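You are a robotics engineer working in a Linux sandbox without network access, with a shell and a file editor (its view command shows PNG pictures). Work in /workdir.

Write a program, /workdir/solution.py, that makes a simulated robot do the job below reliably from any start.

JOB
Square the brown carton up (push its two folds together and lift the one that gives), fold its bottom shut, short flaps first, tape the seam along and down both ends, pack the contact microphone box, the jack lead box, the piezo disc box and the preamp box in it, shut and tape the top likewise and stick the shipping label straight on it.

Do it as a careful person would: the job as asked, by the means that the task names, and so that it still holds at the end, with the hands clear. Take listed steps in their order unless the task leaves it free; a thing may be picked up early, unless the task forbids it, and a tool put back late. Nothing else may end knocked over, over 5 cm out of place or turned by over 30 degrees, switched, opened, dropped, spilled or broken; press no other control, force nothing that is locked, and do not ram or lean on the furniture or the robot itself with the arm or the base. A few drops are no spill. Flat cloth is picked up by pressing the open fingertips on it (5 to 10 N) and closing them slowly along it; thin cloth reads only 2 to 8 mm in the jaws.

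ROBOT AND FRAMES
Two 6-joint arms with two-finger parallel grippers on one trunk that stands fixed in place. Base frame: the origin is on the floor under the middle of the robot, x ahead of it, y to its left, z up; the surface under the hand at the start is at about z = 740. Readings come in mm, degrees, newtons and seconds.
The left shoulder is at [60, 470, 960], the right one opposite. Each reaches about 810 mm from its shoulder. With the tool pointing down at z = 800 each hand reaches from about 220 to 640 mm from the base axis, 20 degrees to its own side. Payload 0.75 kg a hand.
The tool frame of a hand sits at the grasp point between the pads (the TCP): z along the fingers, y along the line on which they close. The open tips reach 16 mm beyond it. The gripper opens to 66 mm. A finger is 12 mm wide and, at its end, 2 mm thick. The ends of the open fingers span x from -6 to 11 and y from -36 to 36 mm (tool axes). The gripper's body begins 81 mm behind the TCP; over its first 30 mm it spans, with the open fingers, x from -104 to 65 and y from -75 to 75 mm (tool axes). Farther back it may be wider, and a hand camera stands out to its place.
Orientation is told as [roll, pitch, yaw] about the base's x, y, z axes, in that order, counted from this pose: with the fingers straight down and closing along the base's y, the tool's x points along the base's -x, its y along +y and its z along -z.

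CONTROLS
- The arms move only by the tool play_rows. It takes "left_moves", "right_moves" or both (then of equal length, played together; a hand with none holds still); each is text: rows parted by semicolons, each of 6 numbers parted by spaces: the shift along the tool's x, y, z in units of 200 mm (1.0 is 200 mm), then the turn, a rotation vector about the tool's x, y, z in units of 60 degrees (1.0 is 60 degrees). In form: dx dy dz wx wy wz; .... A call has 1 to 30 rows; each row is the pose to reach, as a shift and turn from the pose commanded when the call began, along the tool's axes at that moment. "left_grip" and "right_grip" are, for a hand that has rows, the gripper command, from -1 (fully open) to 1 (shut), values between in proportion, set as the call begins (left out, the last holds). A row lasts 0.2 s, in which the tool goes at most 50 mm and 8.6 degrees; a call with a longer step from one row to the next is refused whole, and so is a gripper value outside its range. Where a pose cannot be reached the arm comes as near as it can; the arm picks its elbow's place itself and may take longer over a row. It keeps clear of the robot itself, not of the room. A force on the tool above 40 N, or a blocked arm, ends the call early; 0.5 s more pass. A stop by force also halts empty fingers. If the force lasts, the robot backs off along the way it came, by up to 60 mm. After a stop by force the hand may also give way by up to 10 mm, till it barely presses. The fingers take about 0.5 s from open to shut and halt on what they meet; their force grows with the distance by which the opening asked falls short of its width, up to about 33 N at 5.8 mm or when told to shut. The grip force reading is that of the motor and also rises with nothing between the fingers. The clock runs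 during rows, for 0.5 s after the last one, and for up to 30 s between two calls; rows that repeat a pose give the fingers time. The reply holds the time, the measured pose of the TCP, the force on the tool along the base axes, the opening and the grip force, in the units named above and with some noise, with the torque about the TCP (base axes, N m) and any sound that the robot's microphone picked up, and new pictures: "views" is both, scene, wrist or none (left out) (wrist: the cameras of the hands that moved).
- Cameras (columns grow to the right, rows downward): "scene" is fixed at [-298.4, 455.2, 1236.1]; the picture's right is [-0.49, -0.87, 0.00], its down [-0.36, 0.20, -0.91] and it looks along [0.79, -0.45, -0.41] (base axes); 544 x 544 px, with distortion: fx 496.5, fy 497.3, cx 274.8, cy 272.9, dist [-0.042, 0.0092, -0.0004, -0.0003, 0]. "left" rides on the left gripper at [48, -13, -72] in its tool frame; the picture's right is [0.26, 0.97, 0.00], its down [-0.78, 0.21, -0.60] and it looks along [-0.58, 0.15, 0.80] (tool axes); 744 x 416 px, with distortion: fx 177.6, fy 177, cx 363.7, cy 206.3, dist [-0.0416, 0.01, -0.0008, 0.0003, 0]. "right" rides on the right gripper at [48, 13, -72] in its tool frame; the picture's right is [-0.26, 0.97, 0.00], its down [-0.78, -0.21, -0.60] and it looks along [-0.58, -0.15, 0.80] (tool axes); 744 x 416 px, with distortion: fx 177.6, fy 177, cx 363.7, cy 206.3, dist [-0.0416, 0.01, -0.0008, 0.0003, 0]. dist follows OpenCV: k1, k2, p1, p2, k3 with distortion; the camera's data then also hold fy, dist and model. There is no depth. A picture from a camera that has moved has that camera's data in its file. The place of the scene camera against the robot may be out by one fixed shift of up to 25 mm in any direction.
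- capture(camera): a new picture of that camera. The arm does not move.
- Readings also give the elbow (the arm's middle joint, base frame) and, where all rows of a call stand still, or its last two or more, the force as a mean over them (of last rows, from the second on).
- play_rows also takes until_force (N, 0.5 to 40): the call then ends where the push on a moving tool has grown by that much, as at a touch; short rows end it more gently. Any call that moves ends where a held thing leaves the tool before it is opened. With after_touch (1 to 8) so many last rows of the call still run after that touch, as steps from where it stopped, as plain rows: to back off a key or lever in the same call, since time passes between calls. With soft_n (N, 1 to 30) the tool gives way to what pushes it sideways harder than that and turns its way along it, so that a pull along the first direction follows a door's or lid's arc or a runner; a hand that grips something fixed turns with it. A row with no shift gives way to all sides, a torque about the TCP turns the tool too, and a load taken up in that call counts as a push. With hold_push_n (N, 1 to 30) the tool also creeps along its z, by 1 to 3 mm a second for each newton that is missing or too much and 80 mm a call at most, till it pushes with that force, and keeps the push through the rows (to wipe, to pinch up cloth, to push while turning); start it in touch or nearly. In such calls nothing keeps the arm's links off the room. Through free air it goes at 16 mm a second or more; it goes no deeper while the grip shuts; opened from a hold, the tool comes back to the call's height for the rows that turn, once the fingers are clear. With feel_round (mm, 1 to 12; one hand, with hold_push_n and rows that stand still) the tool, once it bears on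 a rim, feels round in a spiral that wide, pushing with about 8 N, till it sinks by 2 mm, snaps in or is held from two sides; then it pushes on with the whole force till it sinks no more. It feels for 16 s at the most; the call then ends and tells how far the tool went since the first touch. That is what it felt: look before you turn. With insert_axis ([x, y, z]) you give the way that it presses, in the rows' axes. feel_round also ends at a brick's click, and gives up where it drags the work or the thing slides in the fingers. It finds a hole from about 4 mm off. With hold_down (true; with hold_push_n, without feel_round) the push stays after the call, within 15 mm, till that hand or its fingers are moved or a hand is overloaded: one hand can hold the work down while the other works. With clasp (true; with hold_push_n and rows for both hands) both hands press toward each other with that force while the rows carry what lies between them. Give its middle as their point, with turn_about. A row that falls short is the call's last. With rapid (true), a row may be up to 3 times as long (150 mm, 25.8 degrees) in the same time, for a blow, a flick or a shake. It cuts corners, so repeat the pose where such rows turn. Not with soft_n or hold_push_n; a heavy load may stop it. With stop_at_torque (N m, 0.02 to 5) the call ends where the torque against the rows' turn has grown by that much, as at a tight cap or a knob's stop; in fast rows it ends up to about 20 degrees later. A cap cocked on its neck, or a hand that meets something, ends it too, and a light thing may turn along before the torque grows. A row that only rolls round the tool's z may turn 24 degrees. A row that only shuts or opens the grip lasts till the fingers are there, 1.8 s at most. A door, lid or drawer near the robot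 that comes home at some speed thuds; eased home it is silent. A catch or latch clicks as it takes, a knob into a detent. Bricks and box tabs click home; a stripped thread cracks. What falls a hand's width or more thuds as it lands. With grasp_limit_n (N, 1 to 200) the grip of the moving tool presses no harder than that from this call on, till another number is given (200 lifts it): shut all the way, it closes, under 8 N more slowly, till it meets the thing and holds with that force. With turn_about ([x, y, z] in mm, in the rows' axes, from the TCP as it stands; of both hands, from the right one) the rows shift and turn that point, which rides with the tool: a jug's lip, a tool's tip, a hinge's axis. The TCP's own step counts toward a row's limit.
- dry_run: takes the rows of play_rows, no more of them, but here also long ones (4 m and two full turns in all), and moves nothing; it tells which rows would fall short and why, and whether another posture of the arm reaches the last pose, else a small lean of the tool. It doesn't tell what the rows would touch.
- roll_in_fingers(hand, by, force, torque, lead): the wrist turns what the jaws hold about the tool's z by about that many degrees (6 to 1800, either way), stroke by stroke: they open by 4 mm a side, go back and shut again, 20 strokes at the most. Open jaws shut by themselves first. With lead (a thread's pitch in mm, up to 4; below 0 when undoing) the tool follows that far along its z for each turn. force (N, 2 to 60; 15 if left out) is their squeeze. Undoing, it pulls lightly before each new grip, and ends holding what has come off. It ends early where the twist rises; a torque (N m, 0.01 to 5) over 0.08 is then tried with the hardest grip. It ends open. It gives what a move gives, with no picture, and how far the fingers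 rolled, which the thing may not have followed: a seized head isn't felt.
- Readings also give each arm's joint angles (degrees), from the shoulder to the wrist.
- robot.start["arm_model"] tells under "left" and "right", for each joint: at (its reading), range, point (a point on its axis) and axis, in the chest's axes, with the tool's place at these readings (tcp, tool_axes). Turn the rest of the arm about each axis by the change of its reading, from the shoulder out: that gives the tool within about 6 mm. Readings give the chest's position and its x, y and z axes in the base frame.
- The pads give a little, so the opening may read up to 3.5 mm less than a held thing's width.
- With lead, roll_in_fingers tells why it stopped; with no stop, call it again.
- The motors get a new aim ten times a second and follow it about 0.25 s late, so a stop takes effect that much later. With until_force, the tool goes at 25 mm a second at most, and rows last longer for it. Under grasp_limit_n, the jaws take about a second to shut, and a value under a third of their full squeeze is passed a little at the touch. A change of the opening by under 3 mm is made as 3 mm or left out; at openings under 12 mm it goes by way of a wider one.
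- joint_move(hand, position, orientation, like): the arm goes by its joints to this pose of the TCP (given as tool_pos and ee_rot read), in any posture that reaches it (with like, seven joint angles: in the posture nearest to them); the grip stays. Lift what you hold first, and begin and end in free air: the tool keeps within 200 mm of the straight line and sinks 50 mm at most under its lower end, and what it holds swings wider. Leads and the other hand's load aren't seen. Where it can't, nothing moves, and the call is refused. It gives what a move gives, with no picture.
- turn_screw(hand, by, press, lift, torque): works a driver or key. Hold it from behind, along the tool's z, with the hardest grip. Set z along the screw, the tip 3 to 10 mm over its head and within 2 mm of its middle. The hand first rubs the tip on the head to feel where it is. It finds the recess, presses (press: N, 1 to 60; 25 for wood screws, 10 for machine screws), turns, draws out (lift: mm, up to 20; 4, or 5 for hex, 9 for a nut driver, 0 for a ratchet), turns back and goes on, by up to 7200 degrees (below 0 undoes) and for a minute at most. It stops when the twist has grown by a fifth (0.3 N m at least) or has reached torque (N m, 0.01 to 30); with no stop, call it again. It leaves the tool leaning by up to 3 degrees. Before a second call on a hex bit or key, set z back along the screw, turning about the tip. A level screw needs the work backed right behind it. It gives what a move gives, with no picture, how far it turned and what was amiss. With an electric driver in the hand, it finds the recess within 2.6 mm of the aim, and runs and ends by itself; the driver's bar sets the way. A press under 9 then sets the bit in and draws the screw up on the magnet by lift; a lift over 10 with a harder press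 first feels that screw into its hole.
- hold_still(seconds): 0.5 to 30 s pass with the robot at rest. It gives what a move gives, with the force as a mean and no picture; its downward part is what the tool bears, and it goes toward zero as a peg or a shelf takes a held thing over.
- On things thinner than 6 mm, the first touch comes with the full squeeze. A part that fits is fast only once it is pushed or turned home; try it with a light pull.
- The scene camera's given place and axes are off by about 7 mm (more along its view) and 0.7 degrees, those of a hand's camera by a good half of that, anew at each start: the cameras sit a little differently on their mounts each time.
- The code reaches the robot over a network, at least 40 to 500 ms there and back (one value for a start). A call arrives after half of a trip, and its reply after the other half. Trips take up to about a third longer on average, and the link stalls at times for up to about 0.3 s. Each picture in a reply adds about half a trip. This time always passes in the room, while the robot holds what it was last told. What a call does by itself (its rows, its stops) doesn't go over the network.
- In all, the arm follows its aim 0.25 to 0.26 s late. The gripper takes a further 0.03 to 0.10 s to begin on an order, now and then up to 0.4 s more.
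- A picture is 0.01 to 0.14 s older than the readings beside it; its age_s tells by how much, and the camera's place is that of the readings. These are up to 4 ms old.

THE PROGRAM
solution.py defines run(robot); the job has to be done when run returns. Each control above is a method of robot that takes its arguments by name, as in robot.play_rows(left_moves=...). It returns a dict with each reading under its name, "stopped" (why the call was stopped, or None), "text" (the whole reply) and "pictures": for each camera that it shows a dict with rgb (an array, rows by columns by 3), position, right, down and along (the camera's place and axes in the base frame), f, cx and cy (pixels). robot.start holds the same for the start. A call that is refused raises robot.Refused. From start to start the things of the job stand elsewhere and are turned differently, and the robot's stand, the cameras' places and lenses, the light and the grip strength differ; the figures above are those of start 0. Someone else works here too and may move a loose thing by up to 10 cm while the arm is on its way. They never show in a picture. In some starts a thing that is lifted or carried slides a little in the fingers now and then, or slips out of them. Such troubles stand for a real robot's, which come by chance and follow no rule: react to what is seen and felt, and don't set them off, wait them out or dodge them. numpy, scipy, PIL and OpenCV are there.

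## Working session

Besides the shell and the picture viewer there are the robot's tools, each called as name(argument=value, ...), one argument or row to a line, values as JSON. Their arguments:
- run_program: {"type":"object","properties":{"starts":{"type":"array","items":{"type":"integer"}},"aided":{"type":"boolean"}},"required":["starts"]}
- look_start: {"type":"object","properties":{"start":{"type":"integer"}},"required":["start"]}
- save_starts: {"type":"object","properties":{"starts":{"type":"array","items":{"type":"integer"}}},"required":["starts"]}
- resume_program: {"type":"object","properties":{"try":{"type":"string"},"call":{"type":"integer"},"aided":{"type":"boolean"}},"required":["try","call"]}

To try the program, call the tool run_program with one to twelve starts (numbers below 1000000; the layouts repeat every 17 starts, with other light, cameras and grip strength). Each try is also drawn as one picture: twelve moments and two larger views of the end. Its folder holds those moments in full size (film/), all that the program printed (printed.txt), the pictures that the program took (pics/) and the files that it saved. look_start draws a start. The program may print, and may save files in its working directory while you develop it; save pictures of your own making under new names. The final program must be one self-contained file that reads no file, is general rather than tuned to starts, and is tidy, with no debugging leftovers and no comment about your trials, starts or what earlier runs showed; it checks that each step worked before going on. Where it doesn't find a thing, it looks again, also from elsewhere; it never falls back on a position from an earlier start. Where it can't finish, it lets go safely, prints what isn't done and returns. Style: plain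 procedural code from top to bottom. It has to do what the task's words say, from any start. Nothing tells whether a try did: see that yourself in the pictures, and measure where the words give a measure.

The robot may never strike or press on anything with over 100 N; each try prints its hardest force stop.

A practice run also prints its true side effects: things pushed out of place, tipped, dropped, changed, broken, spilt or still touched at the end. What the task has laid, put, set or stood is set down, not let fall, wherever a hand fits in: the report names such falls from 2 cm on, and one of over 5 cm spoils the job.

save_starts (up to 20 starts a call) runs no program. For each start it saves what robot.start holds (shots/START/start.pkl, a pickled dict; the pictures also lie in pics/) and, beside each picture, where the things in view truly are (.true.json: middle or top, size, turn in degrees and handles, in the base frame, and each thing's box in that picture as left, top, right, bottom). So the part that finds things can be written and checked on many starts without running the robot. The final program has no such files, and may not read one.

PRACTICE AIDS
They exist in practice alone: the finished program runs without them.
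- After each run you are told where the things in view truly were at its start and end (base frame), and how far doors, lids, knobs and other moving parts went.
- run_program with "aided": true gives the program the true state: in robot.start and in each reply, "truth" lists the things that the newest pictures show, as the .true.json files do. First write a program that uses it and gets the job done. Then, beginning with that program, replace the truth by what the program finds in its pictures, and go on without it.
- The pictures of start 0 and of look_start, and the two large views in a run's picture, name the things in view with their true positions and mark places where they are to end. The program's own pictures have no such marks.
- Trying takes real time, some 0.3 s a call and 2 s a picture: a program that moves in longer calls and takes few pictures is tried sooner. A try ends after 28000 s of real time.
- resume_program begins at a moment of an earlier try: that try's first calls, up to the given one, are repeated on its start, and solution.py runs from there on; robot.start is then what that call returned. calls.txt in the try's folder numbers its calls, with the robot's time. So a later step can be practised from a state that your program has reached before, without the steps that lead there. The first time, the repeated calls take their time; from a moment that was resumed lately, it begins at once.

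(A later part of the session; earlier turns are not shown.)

View /workdir/v/m.png

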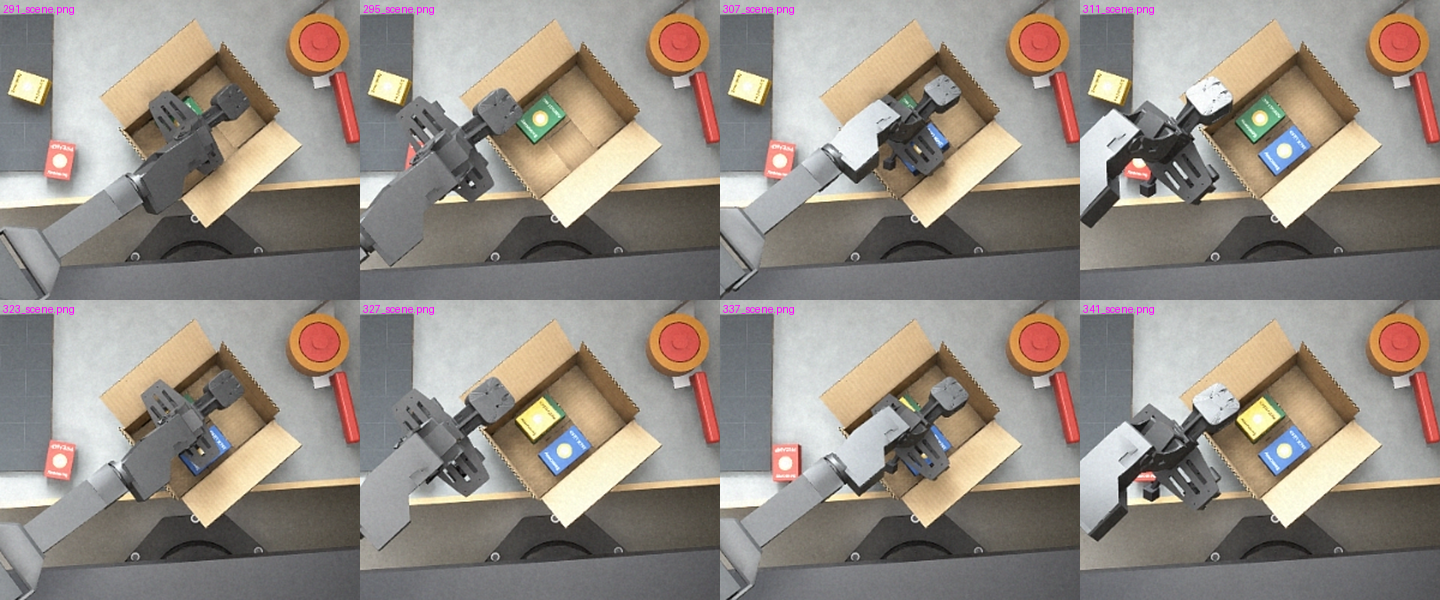

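```bash
cd /workdir && ls && ls dev && wc -l dev/*.py
```

```text
__pycache__
dev
l.sh
mk.sh
pics
runs
shots
solution.py
start0
v
a1.py
a10.py
a11.py
a12.py
a13.py
a2.py
a3.py
a4.py
a5.py
a6.py
a7.py
a8.py
a9.py
base.py
dbg.py
e1.py
e10.py
e11.py
e12.py
e13.py
e14.py
e15.py
e16.py
e17.py
e18.py
e19.py
e2.py
e20.py
e21.py
e22.py
e23.py
e24.py
e25.py
e26.py
e27.py
e28.py
e29.py
e3.py
e30.py
e31.py
e32.py
e33.py
e33a.py
e34.py
e35.py
e36.py
e4.py
e5.py
e6.py
e7.py
e8.py
e9.py
kin.py
lib.py
mock.py
mont.py
vis.py
    14 dev/a1.py
     8 dev/a10.py
    10 dev/a11.py
    28 dev/a12.py
    20 dev/a13.py
    84 dev/a2.py
    67 dev/a3.py
    21 dev/a4.py
    61 dev/a5.py
    17 dev/a6.py
    15 dev/a7.py
    23 dev/a8.py
    31 dev/a9.py
    46 dev/base.py
   135 dev/dbg.py
    21 dev/e1.py
    17 dev/e10.py
    30 dev/e11.py
    26 dev/e12.py
    21 dev/e13.py
    32 dev/e14.py
    12 dev/e15.py
    22 dev/e16.py
    15 dev/e17.py
    20 dev/e18.py
    18 dev/e19.py
    16 dev/e2.py
    21 dev/e20.py
    38 dev/e21.py
    22 dev/e22.py
    25 dev/e23.py
    34 dev/e24.py
    30 dev/e25.py
    23 dev/e26.py
    33 dev/e27.py
    23 dev/e28.py
    16 dev/e29.py
    25 dev/e3.py
    20 dev/e30.py
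    36 dev/e31.py
    28 dev/e32.py
    33 dev/e33.py
    10 dev/e33a.py
    46 dev/e34.py
    14 dev/e35.py
    45 dev/e36.py
    23 dev/e4.py
    19 dev/e5.py
    19 dev/e6.py
    16 dev/e7.py
    17 dev/e8.py
    13 dev/e9.py
   229 dev/kin.py
   215 dev/lib.py
    72 dev/mock.py
    20 dev/mont.py
    32 dev/vis.py
  2027 total
```

```bash
cd /workdir && cat dev/base.py dev/kin.py dev/dbg.py
```

```text
import time
import numpy as np
import cv2
from scipy.spatial.transform import Rotation as Rot, Slerp
from scipy.optimize import least_squares

HANDS = ("left", "right")
S = {}


class Failed(Exception):
    pass


def V(*a):
    return np.array(a, float)


def unit(v):
    return np.asarray(v, float) / np.linalg.norm(v)


EX, EY, EZ = np.eye(3)
DOWNWARD = np.diag([-1.0, 1.0, -1.0])


def turn(axis, deg):
    return Rot.from_rotvec(unit(axis) * deg, degrees=True).as_matrix()


def rpy(r, p, y):
    return Rot.from_euler("xyz", [r, p, y], degrees=True).as_matrix() @ DOWNWARD


def to_rpy(R):
    return Rot.from_matrix(R @ DOWNWARD).as_euler("xyz", degrees=True)


def frame(z, x_hint):
    z = unit(z)
    x = unit(x_hint - z * np.dot(x_hint, z))
    return np.column_stack([x, np.cross(z, x), z])


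def angle_between(A, B):
    return np.degrees(np.arccos(np.clip((np.trace(A.T @ B) - 1) / 2, -1, 1)))


SHOULDER = {"left": V(60, 470, 960), "right": V(60, -470, 960)}
MIRROR = {"left": -1.0, "right": 1.0}
UPPER, FORE, HAND, BEND = 305.9, 300.0, 199.8, np.radians(11.31)
LIMITS = np.array([[-170, 170], [-100, 68], [18, 174], [-170, 170], [-101, 122], [-169, 169]])
LAG = V(0.15, 0.55, 0.45, 0.3, 0.33, 0.3)
STIFFNESS = V(1.25, 4.0, 3.4, 1.3, 1.0, 0.3)


def rz(a):
    c, s = np.cos(a), np.sin(a)
    return np.array([[c, -s, 0], [s, c, 0], [0, 0, 1]])


def ry(a):
    c, s = np.cos(a), np.sin(a)
    return np.array([[c, 0, s], [0, 1, 0], [-s, 0, c]])


def chain(h, q):
    """Elbow, wrist, TCP and tool axes for six joint angles."""
    s, q = MIRROR[h], np.radians(q)
    A = rz(s * q[0])
    elbow = SHOULDER[h] + UPPER * A @ V(np.sin(q[1] + BEND), 0, np.cos(q[1] + BEND))
    B = A @ ry(q[1] + q[2])
    wrist = elbow + FORE * B[:, 2]
    R = B @ rz(s * q[3]) @ ry(q[4]) @ rz(s * q[5])
    return elbow, wrist, wrist + HAND * R[:, 2], R


def fk(h, q):
    return chain(h, q)[2:]


def yielding(h, q, force, point):
    """By how many degrees the joints give way when a point of the tool exerts this force."""
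    if not force.any():
        return np.zeros(6)
    p, R = fk(h, q)
    moved = [fk(h, q + d) for d in np.eye(6) * 0.01]
    shifts = np.array([a - p + (A - R) @ point for a, A in moved])
    return shifts @ force / 1000 / np.radians(0.01) / STIFFNESS


def ik(h, p, R, near=None):
    """Joint angles for a pose, on the wrist branch next to `near`; None if out of reach."""
    w = p - HAND * R[:, 2] - SHOULDER[h]
    c = (w @ w - UPPER ** 2 - FORE ** 2) / (2 * UPPER * FORE)
    if abs(c) > 1:
        return None
    yaw, e, s = np.arctan2(w[1], w[0]), np.arccos(c), MIRROR[h]
    a = np.arctan2(np.hypot(w[0], w[1]), w[2]) - np.arctan2(FORE * np.sin(e), UPPER + FORE * np.cos(e))
    M = (rz(yaw) @ ry(a + e)).T @ R
    q = np.degrees([s * yaw, a - BEND, e + BEND, s * np.arctan2(M[1, 2], M[0, 2]),
                    np.arccos(np.clip(M[2, 2], -1, 1)), s * np.arctan2(M[2, 1], -M[2, 0])])
    if near is None:
        return q
    both = [q, q * V(1, 1, 1, 1, -1, 1) + V(0, 0, 0, 180, 0, 180)]
    both = [near + (b - near + 180) % 360 - 180 for b in both]
    return min(both, key=lambda b: np.abs(b - near).sum())


def allowed(q):
    return q is not None and bool(np.all(q > LIMITS[:, 0]) and np.all(q < LIMITS[:, 1]))


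def read(h, rep=None):
    rep = rep or S["last"]
    return np.array(rep[h + "_tool_pos"], float), rpy(*rep[h + "_ee_rot"])


def joints(h, rep=None):
    """The motors' joint angles."""
    return np.array((rep or S["last"])[h + "_joint angles"], float)[[0, 1, 3, 4, 5, 6]]


def where(h, rep=None):
    """The tool's pose, corrected by the calibrated joint offsets."""
    return fk(h, joints(h, rep) + S["offset"][h])


def resync(h):
    """Take the measured pose as the commanded one, as the robot does after a stop."""
    S["cmd"][h] = read(h)
    S["q"][h] = joints(h) + S["offset"][h]
    S["aim"][h] = where(h)
    S["way"][h] = np.zeros(6)
    S["trim"][h] = np.zeros(6)
    S["push"][h] = np.zeros(3)


def begin(robot):
    S.update(robot=robot, last=robot.start, cmd={}, aim={}, q={}, way={}, trim={}, push={})
    S["offset"] = {h: np.zeros(6) for h in HANDS}
    S["point"] = {h: np.zeros(3) for h in HANDS}
    S["weight"] = {h: (np.zeros(3), np.zeros(3)) for h in HANDS}
    S["mount"] = {h: np.zeros(6) for h in HANDS}
    for h in HANDS:
        resync(h)


def line(a, b, n):
    turns = Slerp([0, 1], Rot.from_matrix([a[1], b[1]]))
    return [(a[0] + (b[0] - a[0]) * t, turns(t).as_matrix()) for t in np.arange(1, n + 1) / n]


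def steps(a, b, mm, deg):
    return max(1, int(np.ceil(max(np.linalg.norm(b[0] - a[0]) / mm, angle_between(a[1], b[1]) / deg))))


def follow(h, path, q=None):
    """Joint angles along a path of poses; None if one of them cannot be reached."""
    q, out = S["q"][h] if q is None else q, []
    for p, R in path:
        q = ik(h, p, R, q)
        if not allowed(None if q is None else q - S["offset"][h]):
            return None
        out.append(q)
    return out


def play_joints(plans, grips=None, push=None, **options):
    """One play_rows call along true joint angles, with the joints' friction and the wanted pushes (N) fed forward."""
    args, poses, ways = dict(options), {}, {}
    for h, plan in plans.items():
        way, before, poses[h] = S["way"][h], S["q"][h], [S["cmd"][h]]
        f0 = S["push"][h]
        f1 = S["push"][h] = (push or {}).get(h, f0)
        for i, q in enumerate(plan):
            way = ways[h] = np.clip(way + (q - before) / 0.15, -1, 1)
            before = q
            force = f0 + (f1 - f0) * (i + 1) / len(plan)
            lead = yielding(h, q, force, S["point"][h]) + yielding(h, q, *S["weight"][h])
            poses[h].append(fk(h, q - S["offset"][h] + LAG * way + S["trim"][h] + lead))
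    parts = np.max([[steps(a, b, 48, 8.3) for a, b in zip(ps, ps[1:])] for ps in poses.values()], axis=0)
    for h, ps in poses.items():
        p0, R0 = ps[0]
        rows = [(*(R0.T @ (p - p0) / 200), *(Rot.from_matrix(R0.T @ R).as_rotvec(degrees=True) / 60))
                for a, b, n in zip(ps, ps[1:], parts) for p, R in line(a, b, n)]
        args[h + "_moves"] = ";".join(" ".join("%.5f" % v for v in row) for row in rows)
    for h, width in (grips or {}).items():
        args[h + "_grip"] = float(np.clip(1 - width / 33, -1, 1))
    rep = S["last"] = S["robot"].play_rows(**args)
    for h, plan in plans.items():
        servo_log(h, plan, poses[h][-1], ways[h], rep)
        S["cmd"][h], S["q"][h], S["way"][h], S["aim"][h] = poses[h][-1], plan[-1], ways[h], fk(h, plan[-1])
        if rep["stopped"] or "out of reach" in rep["text"] or "measured one" in rep["text"]:
            resync(h)
    return rep


def play(paths, grips=None, **options):
    """Run paths of poses (equal in length), in as many calls as they need."""
    plans = {h: follow(h, path) for h, path in paths.items()}
    for h, plan in plans.items():
        if plan is None:
            raise Failed("the %s arm cannot reach %s" % (h, np.round(paths[h][-1][0])))
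    return play_plans(plans, grips, **options)


def play_plans(plans, grips=None, **options):
    n = len(next(iter(plans.values())))
    size = int(np.ceil(n / np.ceil(n / 22)))
    for i in range(0, n, size):
        part = {k: v for k, v in options.items() if k != "views" or i + size >= n}
        rep = play_joints({h: plan[i:i + size] for h, plan in plans.items()}, grips, **part)
        if rep["stopped"]:
            break
    return rep


def go(goals, mm=30, deg=7, grips=None, **options):
    """Straight moves of one or both hands."""
    n = max(steps(S["aim"][h], g, mm, deg) for h, g in goals.items())
    return play({h: line(S["aim"][h], g, n) for h, g in goals.items()}, grips, **options)


def grip(h, width, rows=3, **options):
    return play_joints({h: [S["q"][h]] * rows}, {h: width}, **options)


def settle(hands, within=1.5, tries=3):
    """In free air: trim the commands till the tools stand where they were aimed."""
    for _ in range(tries):
        off = [h for h in hands if np.linalg.norm(where(h)[0] - S["aim"][h][0]) > within
               or angle_between(where(h)[1], S["aim"][h][1]) > within * 0.7]
        if not off:
            break
        for h in off:
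            error = S["q"][h] - S["offset"][h] - joints(h)
            S["trim"][h] = S["trim"][h] + np.clip(error, -4, 4) * 0.9
        play_joints({h: [S["q"][h]] * 2 for h in off})


def postures(h, pose):
    """Both wrist branches for a pose, as far as they lie within the joint limits."""
    q = ik(h, *pose)
    if q is None:
        return []
    both = [(b + 180) % 360 - 180 for b in (q, q * V(1, 1, 1, 1, -1, 1) + V(0, 0, 0, 180, 0, 180))]
    return [b for b in both if allowed(b - S["offset"][h])]


def posture_for(h, poses):
    """The posture at the first pose from which straight moves lead through all the others."""
    path = [poses[0]]
    for a, b in zip(poses, poses[1:]):
        path += line(a, b, steps(a, b, 25, 8))
    good = [q for q in postures(h, poses[0]) if follow(h, path, q) is not None]
    if not good:
        raise Failed("the %s arm has no posture for %s" % (h, np.round(poses[0][0])))
    return min(good, key=lambda q: np.abs(q - S["q"][h]).sum() + 100 * (q[4] * S["q"][h][4] < 0))


def joint_line(h, a, b, n=None):
    """Joint angles from a to b in n steps, or in as many as the speed limits need."""
    if n is None:
        poses = [fk(h, a + (b - a) * t) for t in np.linspace(0, 1, 21)]
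        mm = max(np.linalg.norm(u[0] - v[0]) for u, v in zip(poses, poses[1:]))
        deg = max(angle_between(u[1], v[1]) for u, v in zip(poses, poses[1:]))
        n = int(np.ceil(max(20 * mm / 36, 20 * deg / 7, np.abs(b - a).max() / 8, 1)))
    return [a + (b - a) * t for t in np.arange(1, n + 1) / n]


def swing(goals, grips=None, **options):
    """Joint-space moves through free air to the given joint angles."""
    n = max(len(joint_line(h, S["q"][h], q)) for h, q in goals.items())
    return play_plans({h: joint_line(h, S["q"][h], q, n) for h, q in goals.items()}, grips, **options)


CAL = {(370.7, 288.6): {"left": [-0.92, 0.06, -0.16, 3.3, -0.44, 0.44, 0.04, -0.5, 0.06, 2.69, -4.17, -2.72], "right": [0.92, 0.75, -0.79, -3.36, 1.86, 5.05, 0.25, -0.14, 0.11, -2.94, -3.35, -0.2]},
       (360.3, 351.8): {"left": [0.52, 0.16, 0.2, -1.24, -1.22, 0.21, -0.21, -0.05, -0.06, 4.76, 1.75, 4.13], "right": [-0.32, -0.15, 0.32, 0.52, 0.41, -3.79, 0.24, 0.03, 0, 0.91, -1.01, 2.35]}}


def dev_begin(robot):
    begin(robot)
    key = min(CAL, key=lambda k: abs(k[0] - robot.start["left_tool_pos"][0]) + abs(k[1] - robot.start["right_tool_pos"][0]))
    for h in HANDS:
        S["offset"][h], S["mount"][h] = np.array(CAL[key][h][:6]), np.array(CAL[key][h][6:])
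        resync(h)


def save_state():
    import pickle
    pickle.dump({k: v for k, v in S.items() if k not in ("robot", "last")}, open("state_%07.1f.pkl" % S["last"]["time_s"], "wb"))


def load_state(robot, run):
    import pickle, glob
    begin(robot)
    files = glob.glob("/workdir/runs/%s/state_*.pkl" % run)
    f = min(files, key=lambda f: abs(float(f.split("_")[-1][:-4]) - robot.start["time_s"]))
    print("state", f, "time", robot.start["time_s"])
    S.update(pickle.load(open(f, "rb")))


def truth(rep=None, names=("carton",)):
    rep = rep or S["last"]
    out = []
    for t in rep.get("truth", []):
        if any(n in t["name"] for n in names) and "leaflet" not in t["name"] and "inside" not in t["name"]:
            n = t["name"].replace("brown carton ", "").replace(" flap", "")
            if "now" in t:
                out.append("%s=%.0f" % ("".join(w[0] for w in n.replace("back", "K").split()), t["now"]))
            else:
                out.append("%s %s yaw %s tilt %s" % (n, [int(v) for v in t.get("centre")], t.get("yaw"), t.get("tilt")))
    log("   truth: " + " ".join(sorted(out)))


def log(s):
    with open("log.txt", "a") as f:
        f.write(s + "\n")


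def forces(h, tag=""):
    r = S["last"] = S["robot"].hold_still(seconds=0.6)
    log("   %s F %s M %s grip %s w %s" % (tag, r.get(h + "_mean force", r[h + "_ft_force"]), r[h + "_wrist_torque"], r[h + "_gripper_force"], r[h + "_grip_width"]))


def show(tag="", hands=HANDS):
    r = S["last"]
    s = "%s t=%.1f %s" % (tag, r["time_s"], (r["stopped"] or "")[:70])
    for h in hands:
        p, R = where(h)
        s += " | %s %s off %s F %s w %.1f" % (h[0], np.round(p).astype(int).tolist(), np.round(p - S["aim"][h][0]).astype(int).tolist(), np.round(r[h + "_ft_force"]).astype(int).tolist(), r[h + "_grip_width"])
    log(s.replace(", ", ","))
    save_state()


def snap(cam="scene", names=("carton",)):
    r = S["robot"].capture(camera=cam)
    truth(r, names)
    return r


def servo_log(h, plan, cmd, way, rep):
    import json
    qc = ik(h, *cmd, joints(h, rep))
    extra = [l for l in rep["text"].split("\n") if not l.startswith(("time_s", "left_", "right_", "chest", "truth", "picture", "scene")) and "joints allow" not in l]
    if any(extra) and extra != S.get("said"):
        S["said"] = extra
        log("   !! " + " / ".join(extra)[:330])
    with open("servo.jsonl", "a") as f:
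        f.write(json.dumps(dict(h=h, t=rep["time_s"], n=len(plan), q0=S["q"][h].tolist(), q1=plan[-1].tolist(), qp=(plan[-2] if len(plan) > 1 else S["q"][h]).tolist(), qc=None if qc is None else qc.tolist(), qm=joints(h, rep).tolist(), way=way.tolist(), F=rep[h + "_ft_force"], M=rep[h + "_wrist_torque"], stop=rep["stopped"])) + "\n")


def dry(h, poses):
    p0, R0 = S["cmd"][h]
    rows = []
    for p, R in poses:
        spin = Rot.from_matrix(R0.T @ R).as_rotvec(degrees=True)
        rows.append(" ".join("%.5f" % v for v in (*(R0.T @ (p - p0) / 200), *(spin / 60))))
    return S["robot"].dry_run(**{h + "_moves": ";".join(rows)})


def things(cam="scene"):
    r = S["robot"].capture(camera=cam)
    truth(r)
    return {t["name"].replace("brown carton ", ""): t for t in r.get("truth", [])}


def sind(a): return np.sin(np.radians(a))
def cosd(a): return np.cos(np.radians(a))
def edge(p, R, up=0): return (p - R @ V(-6, 0, 16 - up), R)
def tip(p, R): return (p - 16 * R[:, 2], R)
def heading(a): return V(cosd(a), sind(a), 0)


def carton_now(T):
    """Centre of the walls, and long axis' heading, from the truth."""
    W = {k: np.array(v["centre"]) for k, v in T.items() if k.endswith("wall") or k == "brown carton"}
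    log("   walls " + str({k: v.astype(int).tolist() for k, v in W.items()}))


def why(h, poses):
    path = [poses[0]]
    for a, b in zip(poses, poses[1:]):
        path += line(a, b, steps(a, b, 10, 3))
    q = ik(h, *poses[0])
    if q is None:
        return print(h, "first pose out of reach")
    for b in (q, q * V(1, 1, 1, 1, -1, 1) + V(0, 0, 0, 180, 0, 180)):
        Q = [(b + 180) % 360 - 180]
        for p in path:
            x = ik(h, *p, Q[-1])
            if x is None:
                print(h, "out of reach at", p[0].round()); break
            Q.append(x)
        Q = np.array(Q)
        print(h, all(allowed(x) for x in Q), "min", Q.min(0).round(), "max", Q.max(0).round(), "step", np.abs(np.diff(Q, axis=0)).max().round())


def upright(T):
    """Centre and heading (60..240) of a squared carton, from the truth."""
    t = T["brown carton"]
    phi = (t["yaw"] - 60) % 180 + 60
    c = V(*T["inside"]["top"][:2], 0) if "inside" in T and "top" in T["inside"] else None
    if c is None:
        p, v = V(*t["centre"][:2], 0), heading(phi - 90)
        others = np.mean([x["centre"][:2] + [0] for k, x in T.items() if k.endswith(("wall", "flap"))], axis=0)
        c = p + 76.75 * v * np.sign((others - p) @ v)
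    log("   carton %s %.1f" % (c.round(1), phi))
    return c, phi
```

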